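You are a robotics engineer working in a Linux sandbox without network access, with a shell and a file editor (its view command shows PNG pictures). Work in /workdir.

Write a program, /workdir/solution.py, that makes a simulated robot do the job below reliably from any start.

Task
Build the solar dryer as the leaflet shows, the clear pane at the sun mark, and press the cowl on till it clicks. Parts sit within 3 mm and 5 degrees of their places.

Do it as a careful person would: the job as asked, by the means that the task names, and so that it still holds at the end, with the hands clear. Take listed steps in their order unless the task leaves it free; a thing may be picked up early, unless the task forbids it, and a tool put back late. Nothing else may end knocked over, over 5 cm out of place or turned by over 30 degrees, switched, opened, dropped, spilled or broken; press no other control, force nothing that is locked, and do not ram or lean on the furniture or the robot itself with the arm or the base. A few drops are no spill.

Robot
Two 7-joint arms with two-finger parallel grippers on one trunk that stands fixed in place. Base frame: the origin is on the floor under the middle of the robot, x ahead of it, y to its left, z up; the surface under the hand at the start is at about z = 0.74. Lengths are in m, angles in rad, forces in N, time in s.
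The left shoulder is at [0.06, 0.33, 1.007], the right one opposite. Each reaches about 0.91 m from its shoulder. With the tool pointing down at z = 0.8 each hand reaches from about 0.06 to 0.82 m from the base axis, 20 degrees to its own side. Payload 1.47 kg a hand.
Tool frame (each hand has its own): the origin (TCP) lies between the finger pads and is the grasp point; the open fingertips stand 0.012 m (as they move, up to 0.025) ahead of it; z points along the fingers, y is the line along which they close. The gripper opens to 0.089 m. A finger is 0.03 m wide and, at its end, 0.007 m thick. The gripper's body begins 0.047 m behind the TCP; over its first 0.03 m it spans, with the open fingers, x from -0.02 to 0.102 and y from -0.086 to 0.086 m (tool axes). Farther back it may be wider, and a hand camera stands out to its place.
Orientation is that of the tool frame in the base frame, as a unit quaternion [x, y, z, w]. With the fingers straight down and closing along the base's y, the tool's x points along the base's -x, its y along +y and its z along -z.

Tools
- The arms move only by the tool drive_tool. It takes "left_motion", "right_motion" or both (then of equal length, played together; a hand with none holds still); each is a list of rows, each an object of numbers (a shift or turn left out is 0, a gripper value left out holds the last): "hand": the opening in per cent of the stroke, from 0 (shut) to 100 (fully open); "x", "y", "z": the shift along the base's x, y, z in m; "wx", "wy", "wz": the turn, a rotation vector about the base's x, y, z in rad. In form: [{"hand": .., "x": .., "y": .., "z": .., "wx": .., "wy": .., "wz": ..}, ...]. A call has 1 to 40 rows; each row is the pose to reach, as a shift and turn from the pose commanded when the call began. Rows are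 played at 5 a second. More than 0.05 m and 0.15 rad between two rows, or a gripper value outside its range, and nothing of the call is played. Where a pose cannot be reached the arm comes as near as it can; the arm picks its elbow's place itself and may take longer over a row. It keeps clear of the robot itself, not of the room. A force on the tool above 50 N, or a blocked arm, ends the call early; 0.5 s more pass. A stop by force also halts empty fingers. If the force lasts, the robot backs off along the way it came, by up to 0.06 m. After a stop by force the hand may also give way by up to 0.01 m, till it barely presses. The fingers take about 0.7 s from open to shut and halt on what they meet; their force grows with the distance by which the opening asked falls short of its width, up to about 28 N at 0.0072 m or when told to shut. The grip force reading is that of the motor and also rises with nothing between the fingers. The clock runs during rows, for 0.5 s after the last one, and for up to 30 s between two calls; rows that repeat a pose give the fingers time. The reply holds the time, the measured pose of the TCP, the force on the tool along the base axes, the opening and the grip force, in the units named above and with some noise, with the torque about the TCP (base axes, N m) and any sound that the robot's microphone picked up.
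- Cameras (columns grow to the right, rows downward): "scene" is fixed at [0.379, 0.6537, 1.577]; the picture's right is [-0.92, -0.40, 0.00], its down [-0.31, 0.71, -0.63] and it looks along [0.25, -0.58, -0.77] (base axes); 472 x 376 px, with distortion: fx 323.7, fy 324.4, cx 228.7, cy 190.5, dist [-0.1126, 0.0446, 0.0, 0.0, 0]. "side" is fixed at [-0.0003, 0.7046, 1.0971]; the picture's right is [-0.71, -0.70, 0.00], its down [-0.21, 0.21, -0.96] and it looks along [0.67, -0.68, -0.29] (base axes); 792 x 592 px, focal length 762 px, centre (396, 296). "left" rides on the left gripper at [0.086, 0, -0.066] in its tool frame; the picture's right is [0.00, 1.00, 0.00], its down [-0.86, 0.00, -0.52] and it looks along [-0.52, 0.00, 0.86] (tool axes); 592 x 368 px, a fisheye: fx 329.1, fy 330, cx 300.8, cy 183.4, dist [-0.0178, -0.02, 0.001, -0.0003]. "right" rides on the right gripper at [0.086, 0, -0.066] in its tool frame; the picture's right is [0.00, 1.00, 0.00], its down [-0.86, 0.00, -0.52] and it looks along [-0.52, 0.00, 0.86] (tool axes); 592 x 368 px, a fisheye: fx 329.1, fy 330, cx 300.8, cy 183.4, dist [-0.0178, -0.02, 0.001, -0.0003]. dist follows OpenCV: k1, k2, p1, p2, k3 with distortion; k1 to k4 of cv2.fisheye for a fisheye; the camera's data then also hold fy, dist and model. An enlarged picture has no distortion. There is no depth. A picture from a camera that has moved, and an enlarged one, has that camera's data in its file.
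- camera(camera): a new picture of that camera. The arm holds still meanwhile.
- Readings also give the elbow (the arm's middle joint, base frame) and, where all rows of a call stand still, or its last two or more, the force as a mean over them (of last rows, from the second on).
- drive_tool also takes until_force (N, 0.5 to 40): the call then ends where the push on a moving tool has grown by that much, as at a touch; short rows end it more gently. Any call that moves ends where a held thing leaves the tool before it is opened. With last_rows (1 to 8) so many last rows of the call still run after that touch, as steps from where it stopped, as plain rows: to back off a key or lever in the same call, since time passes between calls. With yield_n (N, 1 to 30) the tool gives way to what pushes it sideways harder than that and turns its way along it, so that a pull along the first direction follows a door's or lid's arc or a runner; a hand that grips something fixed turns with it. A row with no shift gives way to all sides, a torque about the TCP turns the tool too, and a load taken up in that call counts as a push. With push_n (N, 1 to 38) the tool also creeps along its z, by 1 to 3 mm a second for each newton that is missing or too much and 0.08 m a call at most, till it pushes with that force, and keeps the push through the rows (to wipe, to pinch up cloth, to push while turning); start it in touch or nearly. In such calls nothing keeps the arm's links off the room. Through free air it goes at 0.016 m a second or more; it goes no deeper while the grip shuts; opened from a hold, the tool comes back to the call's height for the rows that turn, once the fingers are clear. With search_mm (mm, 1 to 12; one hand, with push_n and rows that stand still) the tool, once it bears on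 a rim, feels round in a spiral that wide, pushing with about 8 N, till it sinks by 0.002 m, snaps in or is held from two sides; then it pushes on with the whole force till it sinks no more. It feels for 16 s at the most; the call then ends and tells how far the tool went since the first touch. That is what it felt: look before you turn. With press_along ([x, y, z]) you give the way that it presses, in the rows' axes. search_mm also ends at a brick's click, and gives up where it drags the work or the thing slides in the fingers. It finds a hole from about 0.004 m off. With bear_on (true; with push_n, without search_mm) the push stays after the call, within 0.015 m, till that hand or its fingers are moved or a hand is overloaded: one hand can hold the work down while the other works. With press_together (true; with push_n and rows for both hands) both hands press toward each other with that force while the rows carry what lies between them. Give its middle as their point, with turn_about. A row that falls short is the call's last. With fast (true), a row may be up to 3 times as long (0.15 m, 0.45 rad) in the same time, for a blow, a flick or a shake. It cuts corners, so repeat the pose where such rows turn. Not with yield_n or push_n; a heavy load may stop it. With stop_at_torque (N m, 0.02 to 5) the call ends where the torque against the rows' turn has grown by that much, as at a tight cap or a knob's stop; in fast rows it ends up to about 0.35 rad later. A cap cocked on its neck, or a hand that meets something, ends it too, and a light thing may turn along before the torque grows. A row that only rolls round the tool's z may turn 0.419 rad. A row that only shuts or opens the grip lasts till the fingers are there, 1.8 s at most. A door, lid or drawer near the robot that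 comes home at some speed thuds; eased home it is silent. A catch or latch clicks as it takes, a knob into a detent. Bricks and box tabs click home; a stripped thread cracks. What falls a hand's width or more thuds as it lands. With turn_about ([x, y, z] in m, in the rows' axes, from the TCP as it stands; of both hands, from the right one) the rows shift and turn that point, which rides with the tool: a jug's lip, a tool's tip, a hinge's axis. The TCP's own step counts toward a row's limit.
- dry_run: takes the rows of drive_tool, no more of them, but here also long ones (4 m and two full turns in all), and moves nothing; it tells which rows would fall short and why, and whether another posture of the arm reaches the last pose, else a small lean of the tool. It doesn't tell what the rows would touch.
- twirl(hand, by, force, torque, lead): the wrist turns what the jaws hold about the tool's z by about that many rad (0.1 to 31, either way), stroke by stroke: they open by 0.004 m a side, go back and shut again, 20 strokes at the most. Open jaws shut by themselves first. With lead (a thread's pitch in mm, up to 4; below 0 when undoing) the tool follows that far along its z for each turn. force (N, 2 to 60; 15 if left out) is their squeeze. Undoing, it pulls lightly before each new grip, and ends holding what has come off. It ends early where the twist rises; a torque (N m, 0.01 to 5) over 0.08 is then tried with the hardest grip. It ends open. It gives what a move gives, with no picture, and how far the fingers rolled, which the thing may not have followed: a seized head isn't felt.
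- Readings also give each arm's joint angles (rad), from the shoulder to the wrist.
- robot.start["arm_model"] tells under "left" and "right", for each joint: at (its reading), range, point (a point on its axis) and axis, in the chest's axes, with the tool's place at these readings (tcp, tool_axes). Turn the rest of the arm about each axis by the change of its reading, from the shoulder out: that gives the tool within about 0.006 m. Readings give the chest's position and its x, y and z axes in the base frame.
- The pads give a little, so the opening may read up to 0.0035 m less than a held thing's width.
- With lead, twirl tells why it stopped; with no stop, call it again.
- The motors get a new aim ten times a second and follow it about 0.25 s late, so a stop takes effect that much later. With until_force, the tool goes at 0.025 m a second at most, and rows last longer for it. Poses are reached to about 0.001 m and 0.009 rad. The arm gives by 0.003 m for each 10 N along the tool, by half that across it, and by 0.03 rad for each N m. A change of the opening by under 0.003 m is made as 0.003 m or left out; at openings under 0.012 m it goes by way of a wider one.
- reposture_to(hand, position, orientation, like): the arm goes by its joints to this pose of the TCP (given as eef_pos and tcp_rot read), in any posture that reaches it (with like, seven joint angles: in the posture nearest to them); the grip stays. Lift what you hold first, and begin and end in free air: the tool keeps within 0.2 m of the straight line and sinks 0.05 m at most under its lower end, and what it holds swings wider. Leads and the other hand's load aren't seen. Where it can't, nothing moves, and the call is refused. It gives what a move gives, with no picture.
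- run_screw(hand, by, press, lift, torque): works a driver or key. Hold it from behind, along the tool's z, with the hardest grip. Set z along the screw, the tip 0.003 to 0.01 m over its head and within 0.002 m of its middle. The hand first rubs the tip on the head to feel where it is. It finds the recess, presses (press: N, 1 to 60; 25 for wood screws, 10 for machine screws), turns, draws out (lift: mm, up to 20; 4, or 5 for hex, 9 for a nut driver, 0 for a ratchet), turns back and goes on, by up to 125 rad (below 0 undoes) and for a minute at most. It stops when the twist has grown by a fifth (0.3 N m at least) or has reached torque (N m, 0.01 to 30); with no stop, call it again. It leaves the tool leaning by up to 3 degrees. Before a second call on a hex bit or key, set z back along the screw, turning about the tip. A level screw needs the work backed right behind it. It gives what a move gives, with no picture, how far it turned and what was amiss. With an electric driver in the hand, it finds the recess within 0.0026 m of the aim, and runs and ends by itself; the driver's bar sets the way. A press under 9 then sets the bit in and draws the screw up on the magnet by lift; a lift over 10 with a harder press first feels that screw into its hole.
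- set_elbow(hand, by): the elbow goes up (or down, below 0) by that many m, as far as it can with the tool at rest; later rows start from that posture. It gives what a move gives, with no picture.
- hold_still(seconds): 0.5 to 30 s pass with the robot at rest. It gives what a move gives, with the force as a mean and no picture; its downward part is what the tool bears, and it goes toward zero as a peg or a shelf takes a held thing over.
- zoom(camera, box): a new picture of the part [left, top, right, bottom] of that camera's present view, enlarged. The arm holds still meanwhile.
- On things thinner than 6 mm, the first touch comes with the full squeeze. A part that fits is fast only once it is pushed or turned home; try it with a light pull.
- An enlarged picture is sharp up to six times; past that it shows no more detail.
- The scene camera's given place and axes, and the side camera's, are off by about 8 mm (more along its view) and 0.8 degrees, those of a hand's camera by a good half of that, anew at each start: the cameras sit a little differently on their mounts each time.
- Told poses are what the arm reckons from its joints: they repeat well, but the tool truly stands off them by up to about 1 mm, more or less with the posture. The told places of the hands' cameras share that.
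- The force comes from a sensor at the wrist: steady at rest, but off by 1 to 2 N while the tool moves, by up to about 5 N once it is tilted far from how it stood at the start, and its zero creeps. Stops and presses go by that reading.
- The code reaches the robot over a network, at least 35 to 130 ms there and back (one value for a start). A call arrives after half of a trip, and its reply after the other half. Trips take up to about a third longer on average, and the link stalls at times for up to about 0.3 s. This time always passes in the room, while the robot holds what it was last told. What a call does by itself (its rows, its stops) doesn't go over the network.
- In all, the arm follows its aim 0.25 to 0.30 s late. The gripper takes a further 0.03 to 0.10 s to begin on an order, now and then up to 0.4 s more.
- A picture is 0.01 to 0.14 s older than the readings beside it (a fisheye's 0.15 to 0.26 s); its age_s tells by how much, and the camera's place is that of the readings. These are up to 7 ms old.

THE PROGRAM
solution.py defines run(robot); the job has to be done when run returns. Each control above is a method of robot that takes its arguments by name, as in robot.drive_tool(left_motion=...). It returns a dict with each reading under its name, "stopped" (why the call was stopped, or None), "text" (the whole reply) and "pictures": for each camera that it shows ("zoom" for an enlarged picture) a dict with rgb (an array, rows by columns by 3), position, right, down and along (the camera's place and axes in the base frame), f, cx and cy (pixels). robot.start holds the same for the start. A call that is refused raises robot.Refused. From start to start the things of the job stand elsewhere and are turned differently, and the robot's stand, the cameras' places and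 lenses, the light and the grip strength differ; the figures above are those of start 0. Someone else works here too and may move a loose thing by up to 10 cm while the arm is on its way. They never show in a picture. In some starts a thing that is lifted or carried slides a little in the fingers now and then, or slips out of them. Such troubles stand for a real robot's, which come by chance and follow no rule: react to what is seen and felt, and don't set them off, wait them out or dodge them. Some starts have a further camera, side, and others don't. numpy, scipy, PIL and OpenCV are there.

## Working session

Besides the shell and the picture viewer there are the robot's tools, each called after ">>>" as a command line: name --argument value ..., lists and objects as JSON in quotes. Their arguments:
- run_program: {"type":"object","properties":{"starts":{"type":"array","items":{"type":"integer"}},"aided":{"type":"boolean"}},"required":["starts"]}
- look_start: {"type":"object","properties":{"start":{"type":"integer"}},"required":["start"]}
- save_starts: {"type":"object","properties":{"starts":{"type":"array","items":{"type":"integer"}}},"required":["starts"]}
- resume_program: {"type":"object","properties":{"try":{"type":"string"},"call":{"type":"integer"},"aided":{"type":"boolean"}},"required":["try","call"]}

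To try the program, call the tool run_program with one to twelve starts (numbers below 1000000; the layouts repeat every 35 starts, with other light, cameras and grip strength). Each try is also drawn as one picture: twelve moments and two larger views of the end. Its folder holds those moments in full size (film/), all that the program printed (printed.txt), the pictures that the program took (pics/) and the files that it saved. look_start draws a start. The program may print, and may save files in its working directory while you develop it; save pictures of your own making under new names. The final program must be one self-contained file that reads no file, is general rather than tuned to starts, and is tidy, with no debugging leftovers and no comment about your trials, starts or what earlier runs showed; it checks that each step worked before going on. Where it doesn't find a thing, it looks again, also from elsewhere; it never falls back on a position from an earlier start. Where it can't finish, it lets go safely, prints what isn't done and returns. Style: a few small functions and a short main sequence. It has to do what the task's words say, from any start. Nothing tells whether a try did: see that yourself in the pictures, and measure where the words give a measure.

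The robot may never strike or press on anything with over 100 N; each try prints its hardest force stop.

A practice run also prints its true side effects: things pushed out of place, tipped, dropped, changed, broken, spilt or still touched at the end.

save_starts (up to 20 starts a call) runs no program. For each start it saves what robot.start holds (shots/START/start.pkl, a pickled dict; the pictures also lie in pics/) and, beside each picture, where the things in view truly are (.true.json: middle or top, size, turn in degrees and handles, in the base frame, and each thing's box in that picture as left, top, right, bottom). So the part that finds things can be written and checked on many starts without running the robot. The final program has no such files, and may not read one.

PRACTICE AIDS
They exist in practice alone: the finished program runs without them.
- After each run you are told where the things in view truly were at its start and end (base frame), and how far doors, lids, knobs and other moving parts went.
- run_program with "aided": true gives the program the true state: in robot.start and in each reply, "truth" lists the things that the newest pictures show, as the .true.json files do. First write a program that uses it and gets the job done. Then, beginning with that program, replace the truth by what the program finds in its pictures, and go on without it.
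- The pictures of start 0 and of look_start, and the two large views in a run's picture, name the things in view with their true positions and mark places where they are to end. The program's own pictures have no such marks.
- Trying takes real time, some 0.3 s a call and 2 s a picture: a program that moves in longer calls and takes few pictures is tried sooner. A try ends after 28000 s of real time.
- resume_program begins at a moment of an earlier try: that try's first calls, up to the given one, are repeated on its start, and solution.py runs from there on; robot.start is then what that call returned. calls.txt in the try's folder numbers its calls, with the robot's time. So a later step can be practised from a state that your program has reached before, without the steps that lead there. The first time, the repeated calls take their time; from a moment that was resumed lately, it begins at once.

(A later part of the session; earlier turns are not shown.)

```bash
cd /workdir && cat src/5_arm.py src/6_bench.py src/6_fallen.py
```

```text
# ---------------------------------------------------------------- arms

class Arm:
    """One arm: its kinematics, its moves and its camera."""

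    def __init__(self, robot, side):
        start = robot.start
        self.robot, self.side, self.reply = robot, side, start
        self.sign = 1 if side == "left" else -1
        model = start["arm_model"][side]
        chest = pose(start["chest position"])
        self.points = apply(chest, model["point"])
        self.axes = np.array(model["axis"]) / np.linalg.norm(model["axis"], axis=1, keepdims=True)
        self.angles, self.limits = np.array(model["at"]), np.array(model["range"])
        self.first = chest @ pose(model["tcp"], Rotation.from_matrix(np.array(model["tool_axes"]).T).as_rotvec())
        self.eye_error, self.postures = np.eye(4), {}
        self.lens_view = View(start["pictures"][side], self)
        self.mount = inv(self.first) @ self.lens_view.told
        self.aim, self.lag, self.home = self.pose, np.zeros(3), tool((0.35, 0.52 * self.sign, 1.15), 0, 25)

    def reading(self, name):
        return np.array(self.reply[f"{self.side}_{name}"], float)

    @property
    def pose(self):
        return pose(self.reading("eef_pos"), Rotation.from_quat(self.reading("tcp_rot")).as_rotvec())

    @property
    def width(self):
        return float(self.reading("width"))

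    @property
    def joints(self):
        return self.reading("joint angles")

    @property
    def load(self):
        return -self.reading("contact_force")[2]

    @property
    def root(self):
        return self

    def rides_on(self, other):
        return self is other

    def hand(self, T=None, width=None):
        width = np.clip(self.width if width is None else width, 0, STROKE)
        return Thing(hand_shape(round(width, 3)), self.pose if T is None else T)

    def heading_to(self, p):
        return np.degrees(np.arctan2(p[1] - self.points[0, 1], p[0] - self.points[0, 0]))

    def wrist_yaw(self, T):
        """The tool's heading, counted on from the arm's own without passing the wrist's stop."""
        heading = self.heading_to(T[:3, 3] - 0.247 * T[:3, 2])
        return heading + wrapped(heading_of(T) - heading)

    def forward(self, q):
        """The tool's pose and the joints' points and axes at these joint angles."""
        T, points, axes = np.eye(4), [], []
        for point, axis, turn in zip(self.points, self.axes, q - self.angles):
            points.append(T[:3, :3] @ point + T[:3, 3])
            axes.append(T[:3, :3] @ axis)
            joint = pose(w=axis * turn)
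            joint[:3, 3] = point - joint[:3, :3] @ point
            T = T @ joint
        return T @ self.first, np.array(points), np.array(axes)

    def limbs(self, q):
        """Points along the arm from the shoulder to the gripper's body."""
        T, points, axes = self.forward(q)
        joints = [*points[[0, 3, 5]], *(points[5] + np.outer([0.04, -0.04, 0], axes[5])), points[6],
                  T[:3, 3] - 0.16 * T[:3, 2]]
        return np.vstack([np.linspace(a, b, 9) for a, b in zip(joints, joints[1:])])

    def solve(self, T):
        wrist = T[:3, 3] - 0.247 * T[:3, 2]
        if not 0.25 < np.linalg.norm(wrist - self.points[0]) < 0.72 or wrist[0] + self.sign * wrist[1] < 0.1:
            return None
        heading = self.heading_to(wrist)
        q = np.radians([-self.sign * heading, 10, 0, 95, 0, 65, self.sign * (self.wrist_yaw(T) - heading)])
        free = [0, 1, 3, 4, 5, 6]
        for _ in range(20):
            now, points, axes = self.forward(q)
            error = np.r_[T[:3, 3] - now[:3, 3], turn_between(now, T)]
            if np.abs(error).max() < 1e-3:
                play = np.minimum(q - self.limits[:, 0], self.limits[:, 1] - q).min()
                return q if play > 0.25 and q[3] > 0.68 and q[5] > 0.25 else None
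            jacobian = np.hstack([np.cross(axes, now[:3, 3] - points), axes]).T
            step = np.linalg.lstsq(jacobian[:, free], error, rcond=1e-3)[0]
            q[free] += step * min(1, 0.5 / np.abs(step).max())
        return None

    def posture(self, T):
        """Joint angles that reach T with the elbow up and with some play left, or None."""
        key = (T.round(3) + 0.0).tobytes()
        if key not in self.postures:
            self.postures[key] = self.solve(T)
        return self.postures[key]

    def strain(self, *poses):
        """How awkward the worst of these poses is; infinite if one is out of reach."""
        worst = 0.0
        for T in poses:
            q = self.posture(T)
            if q is None:
                return np.inf
            worst = max(worst, 3 * max(0, 1.15 - q[3]) ** 2 + 3 * max(0, q[3] - 2.5) ** 2
                        + 3 * max(0, 0.65 - q[5]) ** 2 + max(0, abs(q[6]) - 1.8) ** 2 / 2)
        return worst

    def move(self, T=None, width=None, step=0.04, force=None, rest=0, **options):
        """Goes straight to T, or till it feels the force. Returns whether it got there."""
        start, T = self.aim, self.aim if T is None else T
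        shift, turn = T[:3, 3] - start[:3, 3], turn_between(start, T)
        count = int(max(1, np.ceil(np.linalg.norm(shift) / step), np.ceil(np.linalg.norm(turn) / 0.13)))
        if count + rest > 40:
            return (self.move(between(start, T, 0.5), width, step, force, 0, **options)
                    and self.move(T, width, step, force, rest, **options))
        rows = [dict(zip(("x", "y", "z", "wx", "wy", "wz"), (np.r_[shift, turn] * min(1, k / count)).tolist()))
                for k in range(1, count + rest + 1)]
        if width is not None:
            rows = [dict(row, hand=float(np.clip(100 * width / STROKE, 0, 100))) for row in rows]
        if force is not None:
            options["until_force"] = force
        self.reply = self.robot.drive_tool(**{f"{self.side}_motion": rows}, **options)
        self.aim = T
        if self.reply["stopped"] and shift.any():
            self.aim = between(start, T, (self.pose[:3, 3] + self.lag - start[:3, 3]) @ shift / (shift @ shift))
        astray = distance(self.aim, self.pose) > 0.008 or angle(self.aim, self.pose) > 3
        if astray:
            self.aim = self.pose
        return not (self.reply["stopped"] or astray)

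    def push(self, force):
        """Pushes along the tool with this force. Returns whether something clicked."""
        self.reply = self.robot.drive_tool(**{f"{self.side}_motion": [{"z": 0.0}] * 10}, push_n=force, yield_n=2)
        self.aim = self.pose
        return "click" in self.reply["text"] or "snap" in self.reply["text"]

    def settle(self):
        self.reply = self.robot.hold_still(seconds=0.5)

    def follow(self, T, **options):
        """As move, but makes up for the lag that steer has found."""
        return self.move(shifted(T, self.lag), **options)

    def steer(self, T, point, **options):
        """Goes to T and corrects till this point of the tool frame is where it should be."""
        for _ in range(4):
            if not self.follow(T, **options):
                return False
            miss = apply(T, point) - apply(self.pose, point)
            self.lag = np.clip(self.lag + 0.8 * miss, -0.003, 0.003)
            if np.linalg.norm(miss[:2]) < 0.0003:
                break
        return True

    def swing(self, T):
        """Goes to T through free air by the joints, which also brings the elbow back up."""
        q, self.lag = self.posture(T), np.zeros(3)
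        if q is None:
            return False
        try:
            self.reply = self.robot.reposture_to(hand=self.side, position=T[:3, 3].tolist(), like=q.tolist(),
                                                 orientation=Rotation.from_matrix(T[:3, :3]).as_quat().tolist())
        except self.robot.Refused:
            return False
        self.aim = T if distance(T, self.pose) < 0.003 else self.pose
        return self.aim is T

    def picture(self, points=None):
        """A picture of the whole view, or one enlarged on these points, once the arm has come to rest."""
        time.sleep(0.3)
        if points is None:
            return View(self.robot.camera(camera=self.side)["pictures"][self.side], self)
        size = np.array(self.lens_view.image.shape[1::-1])
        uv = np.clip(self.lens_view.project(points, self.pose @ self.mount @ self.eye_error), 0, size)
        middle, half = (uv.max(0) + uv.min(0)) / 2, np.maximum(np.ptp(uv, axis=0) / 2 + 12, 55)
        frame = np.r_[np.maximum(middle - half, 0), np.minimum(middle + half, size)].round().astype(int)
        return View(self.robot.zoom(camera=self.side, box=frame.tolist())["pictures"]["zoom"], self)


# ---------------------------------------------------------------- what is where

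class Bench:
    """The two arms and what is known of the table."""

    def __init__(self, robot):
        self.arms, self.things = [Arm(robot, "left"), Arm(robot, "right")], []
        self.atlas = self.table = self.heights = None
        self.asides = itertools.cycle((0, 0.03, 0.06))

    def other(self, arm):
        return self.arms[arm is self.arms[0]]

    def nearest_arm(self, thing):
        return self.arms[int(thing.middle[1] < 0)]

    def all(self, shape):
        return [thing for thing in self.things if thing.shape is shape]

    @property
    def base(self):
        return self.all(BASE)[0]

    def look(self, arm, points=None):
        view = arm.picture(points)
        view.hands = [each.hand() for each in self.arms]
        return view

    def gap(self, thing, ignore=()):
        """How near a thing comes to the table, to the strange things and to the known ones."""
        points = apply(thing.pose, thing.shape.points)
        heights = self.heights[self.atlas.cells(points)]
        over = points[:, 2] - TABLE - heights
        gaps = [thing.gap(other) for other in self.things if other not in ignore]
        return min(*gaps, over[heights > 0].min(initial=0.05), 0.05 if over.min() > -0.002 else over.min())

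    def relief(self, but):
        """How high things stand over each cell of the table, with a margin round them."""
        heights = self.heights
        for points in [apply(thing.pose, solid.points) for thing in self.things if thing is not but
                       for solid in thing.shape.solids]:
            cover = cv2.convexHull(np.int32(self.atlas.cells(points)).T[:, ::-1].copy())
            heights = np.maximum(heights, cv2.fillConvexPoly(0 * heights, cover, points[:, 2].max() - TABLE))
        return cv2.dilate(heights, np.ones((7, 7)))

    def arm_gap(self, arm, q, others=None):
        """How near the arm's links come to any thing and to the other arm, on the safe side: it picks its own elbow."""
        limbs, other = arm.limbs(q), self.other(arm)
        others = other.limbs(other.joints) if others is None else others
        over = (limbs[:, 2] - TABLE - self.heights[self.atlas.cells(limbs)]).min()
        gaps = [thing.gap_to(limbs, 0.13) for thing in self.things if thing.carrier is not arm]
        return min(np.linalg.norm(limbs[:, None] - others, axis=2).min() - 0.14, 0.6 * (min(over, *gaps) - 0.047))


ON_TABLE, ROUGHLY = (6, 6, 0, 0, 0, 5), (14, 14, 0, 0, 0, 9)
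STATIONS = ((-0.1, 0, 0.26, 0, 35), (-0.12, 0.1, 0.29, -10, 40), (-0.03, 0.06, 0.28, -70, 31),
            (-0.02, 0, 0.28, 0, 15), (-0.03, -0.06, 0.28, 70, 31), (-0.12, -0.1, 0.29, 10, 40))


def level(T):
    return flat(T[0, 3], T[1, 3], TABLE, yaw_of(T))


def spot(bench, atlas, thing):
    """Puts the thing, with its riders, at the likeliest of the places that the atlas offers. Returns the score.

    It stays turned as before where its colours don't tell."""
    last, step, found = yaw_of(thing.pose), 360 if thing.lost else 1 if thing.shape in ROUND else 180, []
    for colour_score, T in atlas.search(thing, bench.things, 3):
        thing.pose = T @ flat(yaw=step * round((last - yaw_of(T)) / step))
        found.append((colour_score * fit(atlas.views, thing, bench.things, ROUGHLY, riders=True), thing.pose))
    score, thing.pose = max(found, key=lambda each: each[0])
    return score


def spot_nearby(bench, views, thing):
    return spot(bench, Atlas(views, *[(c - 0.14, c + 0.14) for c in thing.pose[:2, 3]]), thing)


def survey(bench):
    """Pictures of the whole table from both hands, each time from somewhat different places."""
    views, aside = [], next(bench.asides)
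    for arm in bench.arms:
        park(bench, bench.other(arm))
        for x, y, tilt in ((0.45, 0.12, 35), (0.58, 0.3, 48), (0.45, 0.45, 35)):
            fly(bench, arm, tool((x + aside, (y - 2 * aside) * arm.sign, 1.15), 0, tilt))
            views.append(bench.look(arm))
        park(bench, arm)
    return views


def take_stock(bench, views):
    """Finds every part, and what else stands on the table."""
    bench.atlas = Atlas(views)
    for shape, slots in ((ROOF, ()), (RACK, RACK_SLOTS), (STAND, STAND_SLOTS), (SIEVE, ()), (SIEVE, ()),
                         (STONE, ()), (COWL, ()), (PIPE, ()), (THERMOMETER, ())):
        thing = Thing(shape)
        bench.things += [thing, *[Thing(part, local, thing) for part, local in slots]]
        if spot(bench, bench.atlas, thing) < 0.22 and not slots:
            thing.forget()
    bench.table, bench.heights = bench.atlas.ground(bench.things)
    if any([find_loose(bench, views, thing) for thing in bench.things if thing.lost]):
        bench.table, bench.heights = bench.atlas.ground(bench.things)


def look_around(bench, arm, middle, points, stations):
    """Enlarged pictures of these points, from stations about the middle."""
    park(bench, bench.other(arm))
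    for x, y, z, turn, tilt in stations:
        poses = [flat(*middle, arm.heading_to(middle)) @ tool((x - back, y, z + up), turn, tilt)
                 for up in (0, 0.05, 0.1) for back in (*np.arange(0, 0.2, 0.02), -0.04, -0.08)]
        for T in poses:
            if arm.strain(T) < 1 and (bench.heights is None or bench.gap(arm.hand(T, STROKE)) > 0.03):
                fly(bench, arm, T)
                yield bench.look(arm, points)
                break


def calibrate(bench, arm):
    """Finds how the arm's camera sits on its mount, from the base seen from several sides."""
    base, first, seen = bench.base, bench.base.pose, []
    for view in look_around(bench, arm, first[:3, 3], apply(first, BASE.corners * 1.15), STATIONS):
        fit([view], base, bench.things, (20, 20, 12, 0.5, 0.5, 4))
        if fit([view], base, bench.things, (3, 3, 3, 2, 2, 1)) > 0.55:
            seen.append((view, view.project(base.corners)))
        base.pose = first
    park(bench, arm)
    if len(seen) < 4:
        return False

    def misses(x):
        corners = apply(first @ flat(x[6], x[7], 0, x[8]), BASE.corners)
        return np.concatenate([x[:6] * 100] + [(view.project(corners, view.told @ pose(x[:3], x[3:6])) - uv).ravel()
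                                               for view, uv in seen])

    x = least_squares(misses, np.zeros(9), loss="soft_l1", x_scale="jac").x
    arm.eye_error, base.pose = pose(x[:3], x[3:6]), first @ flat(x[6], x[7], 0, x[8])
    turn_right_way([view for view, _ in seen], base, bench.things)
    return True


def get_bearings(bench):
    """Finds the base, calibrates both cameras on it, and finds the parts."""
    bench.things = [Thing(BASE)]
    for _ in range(3):
        views = survey(bench)
        if spot(bench, Atlas(views), bench.base) > 0.2 and all(calibrate(bench, arm) for arm in bench.arms):
            return take_stock(bench, views)
    raise Trouble("the base was not found")


def sight(bench, arm, thing):
    """Looks for the thing at and around its last known place, from where the arm is. Returns whether it is there."""
    root = thing.root
    if inspect(bench, arm, thing, 0.45 if root.stands else 0.3):
        return True
    if not root.stands:
        return False
    last = root.pose
    spot_nearby(bench, [bench.look(arm)], root)
    there = inspect(bench, arm, thing, 0.28)
    root.pose = root.pose if there else last
    return there


def inspect(bench, arm, thing, enough):
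    """Measures the thing's pose in an enlarged picture, if it is there. Returns whether it is."""
    root, before = thing.root, {each: each.local for each in bench.things}
    views = [bench.look(arm, np.vstack([thing.corners + d for d in ([0.008, 0.008, 0], [-0.008, -0.008, 0])]))]
    score = fit(views, root, bench.things, ON_TABLE, flat(*root.middle, yaw_of(root.pose)), riders=True)
    for rider in bench.all(POST) if thing.shape is POST else [thing]:
        if rider.rides_on(root):
            turn_right_way(views, rider, bench.things)
    if thing is not root:
        score = fit(views, thing, bench.things, (3, 2, 0.5, 1.5, 0.5, 1.5))
    elif thing.shape.marks:
        score = fit(views, thing, bench.things, (2, 2, 0, 0, 0, 4), flat(*root.middle), riders=True)
    if score < enough:
        for each, local in before.items():
            each.local = local
    return score >= enough


# ---------------------------------------------------------------- finding a part that may lie in any way

def unexplained(bench, view, others, tints, points):
    """How well the tints fit where these points are seen, less so where something known shows them.

    Also tells which of the points are in sight."""
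    maps, table, tall, uv = colour_maps(view), bench.atlas.grid[bench.table], bench.heights > 0.07, view.project(points)
    known, seen = np.ones((len(tints), *view.image.shape[:2]), np.float32), view.sample(uv, maps["seen"])
    for canvas in known:
        view.paint(canvas, table[apply(inv(view.eye), table)[:, 2] > 0.05], 0)
    for other in sorted(others, key=lambda other: other.middle[2]):
        covered = 0 * known[0]
        for solid in other.shape.opaque:
            for canvas, value in zip([covered, *known], [1, *[float(solid.tint == tint) for tint in tints]]):
                view.paint(canvas, apply(other.pose, solid.points), value)
        in_line = view.sample(uv, covered) > 0.5
        seen[in_line] *= ~other.hides(points[in_line], view.eye[:3, 3], -0.002)
    strange = view.project(np.linspace(0, UP, 40)[:, None] * bench.heights[tall, None] + bench.atlas.grid[tall])
    known[:, *strange[view.inside(strange, 0)].astype(int).T[::-1]] = 1
    fits = sum(maps[tint] * (1 - 0.65 * cv2.dilate(canvas, np.ones((5, 5)))) for tint, canvas in zip(tints, known))
    return view.sample(uv, np.minimum(fits, 1)), seen


class Traces:
    """How much each voxel over a part of the table looks as if the thing that is sought were there."""

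    def __init__(self, bench, views, thing, x=(0.26, 1.02), y=(-0.76, 0.68), voxel=0.008):
        self.shape, self.voxel, self.random = thing.shape, voxel, np.random.default_rng(0)
        axes = [np.arange(*ends, voxel, np.float32) for ends in (x, y, (TABLE, TABLE + 0.25))]
        self.space = np.stack(np.meshgrid(*axes, indexing="ij"), -1)
        others, columns = [other for other in bench.things if other is not thing], np.vstack(self.space)
        logs, count = -0.7, 0.35
        for view in views:
            fits, seen = unexplained(bench, view, others, thing.shape.tints, columns)
            logs, count = logs + seen * np.log(fits + 0.1), count + seen
        volume = np.exp(logs / count) * bench.table[bench.atlas.cells(columns[:, 0])][:, None]
        for other in others:
            near = np.linalg.norm(columns[:, 0, :2] - other.pose[:2, 3], axis=1) < other.shape.radius
            points = apply(inv(other.pose), columns[near])
            inside = np.any([solid.heights(points).max(-1) < -0.003 for solid in other.shape.solids], axis=0)
            volume[near] = np.where(inside, -0.3, volume[near])
        self.volume = volume.reshape(self.space.shape[:3])
        self.body, self.core = self.points_in(thing.shape.opaque, 80), self.points_in(thing.shape.solids[:1], 30)

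    def points_in(self, solids, count):
        area = sum(solid.area for solid in solids)
        return np.vstack([0.92 * self.random.choice(solid.points, round(count * solid.area / area))
                          + 0.08 * solid.points.mean(0) for solid in solids]) - self.shape.middle

    def at(self, points, turns, middles):
        placed = np.einsum("nij,kj->ink", turns.as_matrix(), points) + (middles - self.space[0, 0, 0]).T[..., None]
        return map_coordinates(self.volume, placed / self.voxel, order=1, mode="grid-constant", cval=-0.3)

    def scores(self, turns, middles):
        """High where the thing lies in the traces, low down, and sticks in nothing else."""
        return (self.at(self.body, turns, middles).mean(1) - 2 * (middles[:, 2] - TABLE)
                + np.minimum(self.at(self.core, turns, middles), 0).mean(1))

    def score(self, T):
        return max(0, self.at(self.body, Rotation.from_matrix([T[:3, :3]]), apply(T, [self.shape.middle])).mean())

    def hunt(self, apart, lever=0.0, count=1500):
        """Lets many copies of the thing settle into the traces. Returns the best poses that lie apart."""
        random, weights = self.random, np.maximum(self.volume.ravel(), 1e-3) ** 6
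        turns = Rotation.from_euler("zxz", random.integers([4, 4, 360], size=(count, 3)) * [90, 90, 1], True)
        middles = (random.choice(self.space.reshape(-1, 3), count, p=weights / weights.sum())
                   - turns.apply(random.choice(self.body, count)))
        scores, found = self.scores(turns, middles), []
        for scale in np.geomspace(1, 0.05, 100):
            new_turns = Rotation.from_rotvec(scale * random.normal(size=(count, 3)) * [0.2, 0.2, 0.4]) * turns
            new_middles = middles + scale * random.normal(size=(count, 3)) * [0.02, 0.02, 0.01]
            new = self.scores(new_turns, new_middles)
            better = new > scores
            turns[better], middles[better], scores[better] = new_turns[better], new_middles[better], new[better]
        marks = np.hstack([middles, lever * turns.apply(UP)])
        for _ in range(5):
            best = scores.argmax()
            found.append(pose(middles[best], turns[best].as_rotvec()) @ pose(-self.shape.middle))
            scores[np.linalg.norm(marks - marks[best], axis=1) < apart] = -9
        return found


def fit_any_way(views, thing, scene, poses, weight=lambda T: 1):
    """Fits the thing from each of the poses, and then turned over in the ways that look alike. Returns the score."""
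    shape = thing.shape

    def score(by):
        along = 20 if shape is POST else by
        fitted = fit(views, thing, scene, (by, by, along, by, by, by), thing.pose @ pose(shape.middle))
        above = ramp(apply(thing.pose, shape.points)[:, 2].min() - TABLE, -0.015, -0.002)
        upright = 1 - lean_of(thing.pose) / (900 if shape in (STONE, SIEVE, ROOF) else 9000)
        return fitted * weight(thing.pose) * above * upright

    best = likeliest(thing, poses, lambda: score(6))
    flips = [thing.pose @ turned(shape.middle, (over, 0, 0)) @ flat(yaw=turn) for over in (0, 180)
             for turn in range(0, 360, 360 if shape in ROUND else 360 // max(2, shape.alike))]
    best = likeliest(thing, flips, lambda: score(3))
    turn_right_way(views, thing, scene)
    return best


def examine(bench, views, thing):
    """Finds in close pictures how the thing lies near its supposed place. Returns the score."""
    reach, middle = thing.shape.extent + 0.035, thing.shape.middle
    around = [(c - reach, c + reach) for c in apply(thing.pose, thing.shape.bulk)[:2]]
    traces = Traces(bench, views, thing, *around, min(reach / 28, 0.005))
    poses = [*traces.hunt(0.012, 0.03), thing.pose]
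    if thing.shape is POST:
        poses += [T @ flat(yaw=np.degrees(np.arctan2(T[2, 1], T[2, 0]))) for T in poses]
    if thing.shape is PANE:
        poses += [poses[0] @ turned(PANE.bulk, (roll, 0, 0)) for roll in range(12, 360, 12)]
    if thing.shape in ROUND:
        poses += [flat(*apply(poses[0], middle), yaw) @ pose(w=(np.radians(lean), 0, 0)) @ pose(-middle)
                  for lean, yaw in [(0, 0), (180, 0), *itertools.product((60, 90, 157), range(0, 360, 30))]]
    return fit_any_way(views, thing, bench.things, poses, traces.score)


def find_loose(bench, views, thing):
    """Finds a part wherever and however it lies. Returns whether it was found."""
    traces, found, radius = Traces(bench, views, thing), [], thing.shape.radius
    for T in [*traces.hunt(0.02 + radius / 4), Atlas(views).search(thing, bench.things, 1)[0][1]]:
        thing.pose = T
        edges = fit(views, thing, bench.things, (8,) * 6, pose(thing.middle))
        found.append(((edges + 0.2) * traces.score(thing.pose), thing.pose))
    best, place = 0.2, None
    for _, thing.pose in sorted(found, key=lambda each: -each[0])[:3]:
        bulk = apply(thing.pose, thing.shape.bulk)
        points = bulk + box(1, 1, 0.2) * (thing.shape.extent + 0.015)
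        views = list(look_around(bench, bench.nearest_arm(thing), bulk, points, STATIONS[2:5]))
        score = examine(bench, views, thing) if views else 0
        if score > best:
            best, place = score, level(thing.pose) if thing.stands else thing.pose
        if best > 0.29:
            break
    thing.forget()
    thing.pose = thing.pose if place is None else place
    return not thing.lost
```

```bash
cd /workdir && cat src/7_plan.py
```

```text
# ---------------------------------------------------------------- choosing grips and ways

def pinch(width, play, T, cost):
    """A grip on a part of this width (mm), with the ends of the pads at T in the part's frame."""
    return SimpleNamespace(width=width * MM, opening=(width + play) * MM, cost=cost,
                           pose=T @ flat(z=0.008 - fingertip(width * MM)))


def from_above(width, tip, play, spots, best_tilt=15, leeway=50, frame=np.eye(4)):
    """Grips at these (x, y, heading), with the fingertips down at the height `tip` (mm)."""
    grips = []
    for (x, y, heading), tilt in itertools.product(spots, (0, 10, 18, 26, 34, 42, 50)):
        z = tip + 16 * np.sin(np.radians(tilt)) + 8 * np.cos(np.radians(tilt))
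        T = frame @ tool(np.array([x, y, z]) * MM, heading, tilt)
        grips.append(pinch(width, play, T, ((tilt - best_tilt) / leeway) ** 2))
    return grips


def from_aside(width, x, z, step, tilts, cost=0.0):
    """Grips from the side or from below, at headings a step apart and with the camera either way."""
    return [pinch(width, 20, flat(yaw=heading) @ tool((-x * MM, 0, z * MM), 0, tilt) @ flat(yaw=roll), cost)
            for heading, tilt, roll in itertools.product(range(0, 360, step), tilts, (0, 180))]


def around(step):
    return [(0, 0, heading) for heading in range(0, 360, step)]


def by_other_edges(half_width):
    return from_aside(4, half_width - 16, 118, 180, (60, 90)) + from_aside(4, 0, 14, 180, (140, 160, 180))


GRIPS = {
    BASE: from_above(59.2, 22.6, 9, around(180), best_tilt=0, leeway=10), STONE: from_above(48, 6, 20, around(180)),
    POST: from_above(24, 116, 14, around(90)), PANE: from_above(4.6, 110, 22, around(180)),
    WALL: from_above(4, 104, 22, around(180)), PANEL: from_above(4, 104, 22, around(180)),
    SIEVE: from_above(10, 5, 18, [(x * turn, y, 90 - 90 * turn) for y in (-51.2, 51.2) for turn in (1, -1)
                                  for x in (0, 15)]),
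    ROOF: from_above(46, 8, 20, around(15)), PIPE: from_above(34, 32, 20, around(18)),
    COWL: from_above(50, 10, 20, around(18)), THERMOMETER: from_above(38, 29.5, 20, around(15))}
SPARE_GRIPS = {
    POST: [grip for z, cost in ((70, 0), (35, 0.2), (125, 0.6))
           for grip in from_aside(24, 0, z, 90, (60, 75, 90, 105, 120), cost)],
    WALL: by_other_edges(58) + from_above(7.5, 13, 14, around(180), frame=pose((0, 0, 0.04), (-np.pi / 2, 0, 0))),
    PANEL: by_other_edges(78), PANE: by_other_edges(78),
    SIEVE: from_above(10, 5, 18, [(x, 0, heading) for x in (-66.7, 66.7) for heading in (90, 270)]),
    PIPE: from_aside(34, 0, 12, 18, (75, 90, 110, 135)), COWL: from_aside(42, 0, 4, 18, (90, 115, 140, 165)),
    THERMOMETER: from_aside(5, 0, 6, 18, (90, 120, 145, 170))}


class Seat:
    """Where a part belongs: its pose on a carrier, how deep it goes in, and the parts that guide it."""

    def __init__(self, name, shape, carrier, local, depth=0, guides=(), way=None):
        self.name, self.shape, self.carrier, self.local = name, shape, carrier, local
        self.depth, self.guides, self.part, self.done = depth * MM, guides, None, False
        self.way = [UP * (self.depth + 0.015)] if way is None else way

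    @property
    def pose(self):
        return self.carrier.pose @ self.local if self.carrier else self.local

    def turns(self):
        ways = self.shape.ways or 18
        return [flat(yaw=360 * k / ways) for k in range(ways)]

    def stations(self, turn):
        """The part's poses on its way in, the seated one last."""
        return [self.pose @ flat(*offset) @ turn for offset in [*self.way, (0, 0, 0)]]


def plans_for(arm, thing, grip, seat):
    """The plans to take a thing with this grip, unless a hand has it, and to bring it to the seat, if there is one.

    Each lists the poses and openings that the hand goes through, with the carrier that it may come close to there."""
    pick, cost, taking = thing.pose @ grip.pose, grip.cost, []
    if not isinstance(thing.carrier, Arm):
        lift = 0.03 if thing.shape is BASE else 0.05 if thing.shape is STONE else max(0.1, thing.shape.height)
        elsewhere = np.linalg.norm((arm.pose - pick)[:2, 3]) > 0.1 or angle(arm.pose, pick) > 13
        cost += arm.strain(pick, raised(pick, lift)) + 0.15 * elsewhere
        taking = [(backed(pick, by), grip.opening, thing.carrier) for by in (0, 0.04, 0.1)]
    if seat is None:
        yield SimpleNamespace(arm=arm, thing=thing, grip=grip, seat=None, poses=taking,
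                              cost=cost + bool(taking) * (2 - lean_of(pick) / 90) ** 2)
    for turn in seat.turns() if seat and cost < np.inf else []:
        first, *_, put = [T @ grip.pose for T in seat.stations(turn)]
        putting = [(put, grip.width + 0.012), (raised(first, 0.05), grip.width), (first, grip.width)]
        turning = bool(taking) * abs(arm.wrist_yaw(put) - arm.wrist_yaw(pick)) / 900
        yield SimpleNamespace(arm=arm, thing=thing, grip=grip, seat=seat, turn=turn,
                              poses=taking + [(T, width, seat.carrier) for T, width in putting],
                              cost=cost + turning + arm.strain(put, first, raised(first, 0.03)))


def crowding(bench, plan, ignore=()):
    """The cost of the tight places in a plan; infinite if the hand or the arm would touch something."""
    arm, other, cost = plan.arm, bench.other(plan.arm), 0.0
    parked = other.limbs(other.posture(other.home))
    for T, width, carrier in plan.poses:
        gap = min(bench.gap(arm.hand(T, width), [plan.thing, carrier, *ignore]),
                  bench.arm_gap(arm, arm.posture(T), parked) if arm.posture(T) is not None else 0.05)
        if gap < 0.001:
            return np.inf
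        cost = max(cost, ramp(gap, 0.012, 0.0))
    return cost


def cheapest(plans, further_cost, limit=4):
    """The plan that costs least, or None. The further cost is only worked out for those that may win."""
    best = None
    for plan in sorted(plans, key=lambda plan: plan.cost):
        if plan.cost >= limit:
            break
        plan.cost += further_cost(plan)
        if plan.cost < limit:
            best, limit = plan, plan.cost
    return best


def choose(bench, things, seat, ignore=()):
    """The best plan to bring one of these things to the seat or, with no seat, to get hold of it in any way."""
    plans = []
    for thing in things:
        grips = GRIPS[thing.shape] + ([] if seat else SPARE_GRIPS.get(thing.shape, []))
        holds = itertools.product(bench.arms, grips)
        if thing.carrier in bench.arms:
            holds = [(thing.carrier, SimpleNamespace(**vars(thing.grip) | {"pose": inv(thing.local)}))]
        plans += [plan for arm, grip in holds for plan in plans_for(arm, thing, grip, seat)]
    return cheapest(plans, lambda plan: crowding(bench, plan, ignore))


def meeting_cost(plan, point):
    """Finds how the held thing is best turned at this point for the plan's hand to take it over."""
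    thing, taker, giver = plan.thing, plan.arm, plan.thing.carrier
    held, taken = inv(thing.local), plan.grip.pose
    if held[:3, 2] @ taken[:3, 2] > 0.35 or min(
            giver.hand(held @ flat(z=-back), thing.grip.opening).gap(taker.hand(taken @ flat(z=-by), plan.grip.opening))
            for back, by in ((0, 0), (0.03, 0), (0, 0.03))) < 0.006:
        return np.inf
    across = Rotation.align_vectors([0, taker.sign, 0], (held - taken)[:3, 2])[0].as_rotvec()
    options = [(np.inf, None)]
    for roll in np.radians(range(0, 360, 30)):
        T = pose(point, (0, roll, 0)) @ pose(w=across) @ pose(-thing.shape.middle)
        if max((T @ held)[2, 2], (T @ taken)[2, 2]) < 0.15:
            options.append((giver.strain(T @ held) + taker.strain(T @ taken, T @ taken @ flat(z=-0.09)), T))
    cost, plan.place = min(options, key=lambda each: each[0])
    return cost


def choose_meeting(bench, thing, seat):
    """The best plan for the other hand to take the held thing over: with a grip that serves the seat, if it can."""
    taker, others = bench.other(thing.carrier), [other for other in bench.things if other is not thing]
    point = (bench.base.pose[0, 3], 0, max(other.corners[:, 2].max() for other in others) + 0.16)
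    for grips, goal in ((GRIPS[thing.shape], seat), (SPARE_GRIPS.get(thing.shape, []), None), (GRIPS[thing.shape], None)):
        plans = [plan for grip in grips for plan in plans_for(taker, thing, grip, goal)]
        best = cheapest(plans, lambda plan: meeting_cost(plan, point) + crowding(bench, plan), 3)
        if best:
            return best
    raise Trouble(f"the {thing.shape.name} cannot be handed over")


def lifted(arm, T, z):
    """T raised toward the height z as far as the arm reaches."""
    poses = [raised(T, by) for by in np.linspace(max(0, z - T[2, 3]), 0, 6)]
    return next((P for P in poses if arm.posture(P) is not None), T)


def roomiest(ways, room, enough):
    """The first of the ways that has room enough, or else the one with the most."""
    tried = []
    for way in ways:
        tried.append((room(way), way))
        if tried[-1][0] >= enough:
            break
    return max(tried, key=lambda each: each[0])[1]


def fly(bench, arm, goal, width=STROKE):
    """Takes the empty hand to the goal, over whatever is in the way."""
    def room(way):
        postures = [arm.posture(T) for T in way]
        if bench.heights is None or any(q is None for q in postures):
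            return 0.0
        return min(min(bench.gap(arm.hand(arm.forward(q)[0], width)), bench.arm_gap(arm, q))
                   for q in np.linspace(*postures, 14))

    ways = ((lifted(arm, arm.aim, z), lifted(arm, goal, z)) for z in np.arange(0.98, 1.23, 0.04))
    start, end = roomiest(ways, room, 0.04)
    if distance(start, arm.aim) > 0.002:
        arm.move(start)
    if abs(arm.width - width) > 0.01:
        arm.move(width=width, rest=2)
    there = arm.swing(end) or arm.swing(arm.home) and arm.swing(end) or arm.move(end)
    if not (there and (distance(end, goal) < 0.001 or arm.move(goal))):
        raise Trouble(f"the {arm.side} arm did not get through")


def park(bench, arm):
    if distance(arm.aim, arm.home) > 0.01:
        fly(bench, arm, arm.home)


def route(arm, start, end, bend):
    """Tool poses along a way with one bend in its middle, turned the way round that the wrist can follow."""
    yaw = arm.wrist_yaw(end) - arm.wrist_yaw(start)
    count = int(max((distance(start, end) + 2 * np.linalg.norm(bend)) / 0.05, abs(yaw) / 14)) + 1
    poses = []
    for part in np.linspace(0, 1, 2 * count + 1):
        T = flat(yaw=yaw * part) @ between(start, flat(yaw=-yaw) @ end, part)
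        T[:3, 3] = start[:3, 3] + (end[:3, 3] - start[:3, 3]) * part + np.r_[bend, 0] * (1 - abs(2 * part - 1))
        poses.append(T)
    return poses


def stairs(poses, floors):
    """The corners of a way along these poses that steps up, and then down, to stay over their floors."""
    floors = np.maximum(floors[:-1], floors[1:])
    floors = np.minimum(np.maximum.accumulate(floors), np.maximum.accumulate(floors[::-1])[::-1])
    levels = floors.copy()
    for z in sorted(floors, reverse=True):
        levels[(levels <= z) & (levels > z - 0.045) & (z in levels)] = z
    runs = itertools.groupby(range(len(levels)), lambda k: (levels[k], 2 * k < len(levels)))
    return [raised(T, z - T[2, 3]) for (z, _), run in runs for run in [list(run)]
            for T in [*poses[run[0]:run[-1] + 1:12], poses[run[-1] + 1]]]


def carrying_way(bench, arm, thing, goal):
    """Tool poses that lead to above the goal, and keep the held thing well over the table but as low as can be."""
    heights, inland = bench.relief(thing), cv2.erode(bench.table.astype(np.uint8), np.ones((41, 41)))
    body = np.vstack([apply(thing.local, thing.shape.points), arm.hand().shape.points])
    sag, options = 0.04 if thing.shape is SIEVE else 0.028, []
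    for bend in itertools.product(np.linspace(-0.18, 0.18, 7), repeat=2):
        poses = route(arm, arm.aim, goal, bend)
        points, places = np.array([apply(T, body) for T in poses]), np.array(poses)[:, :3, 3]
        floors = places[:, 2] + (TABLE + heights[bench.atlas.cells(points)] + sag - points[..., 2]).max(1)
        floors[-1] = max(floors[-1], goal[2, 3])
        exposure = floors - floors.min() + 0.08 + 0.2 * (1 - inland[bench.atlas.cells(places)])
        options.append((exposure.mean() * np.linalg.norm(np.diff(places, axis=0), axis=1).sum(), poses, floors))

    def room(way):
        postures = [arm.posture(between(A, B, part)) for A, B in zip(way, way[1:]) for part in (0, 0.3, 0.7, 1)]
        return min(0.0 if q is None else bench.arm_gap(arm, q) for q in postures) - 0.001 * sum(q is None for q in postures)

    options.sort(key=lambda each: each[0])
    return roomiest((stairs(poses, np.maximum(floors, floors.min() + more))
                     for more in (0, 0.05, 0.1, 0.17) for _, poses, floors in options[:6]), room, 0.01)


def lookouts(bench, plan):
    """Poses, the best first, from which the idle hand sees the held part at its seat and is not in the way."""
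    worker, thing, arm = plan.arm, plan.thing, bench.other(plan.arm)
    way = [T @ inv(thing.local) for T in plan.seat.stations(plan.turn)]
    way = [between(a, b, part) for a, b in zip(way, [*way[1:], raised(way[-1], 0.12)]) for part in (0, 0.5, 1)]
    hands = [worker.hand(T, STROKE) for T in way]
    limbs = np.vstack([worker.limbs(q) for q in [worker.joints, *map(worker.posture, way)] if q is not None])
    middle, options = (thing.corners.mean(0) + bench.base.pose[:3, 3] + UP * 0.06) / 2, []
    for azimuth, polar, under in itertools.product(range(0, 360, 20), (30, 42, 54), (False, True)):
        toward = flat(yaw=azimuth)[:3, :3] @ [np.sin(np.radians(polar)), 0, np.cos(np.radians(polar))]
        T = tool((0, 0, 0), azimuth, 25 - polar) if under else tool((0, 0, 0), azimuth + 180, polar + 25)
        T[:3, 3] = middle + 0.34 * toward - T[:3, :3] @ arm.mount[:3, 3]
        cost, hand, q = arm.strain(T) + 1.5 * (1 - abs(toward @ worker.pose[:3, 1])), arm.hand(T), arm.posture(T)
        if cost < 3 and min(bench.arm_gap(arm, q, limbs), bench.gap(hand), *map(hand.gap, hands)) > 0.04:
            in_sight = [len(edges_in_sight([thing], scene, (T @ arm.mount)[:3, 3])[0])
                        for scene in ([*bench.things, worker.hand()], [])]
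            options.append((cost + 2 * (1 - in_sight[0] / in_sight[1]), T))
    return [T for _, T in sorted(options, key=lambda each: each[0])]
```

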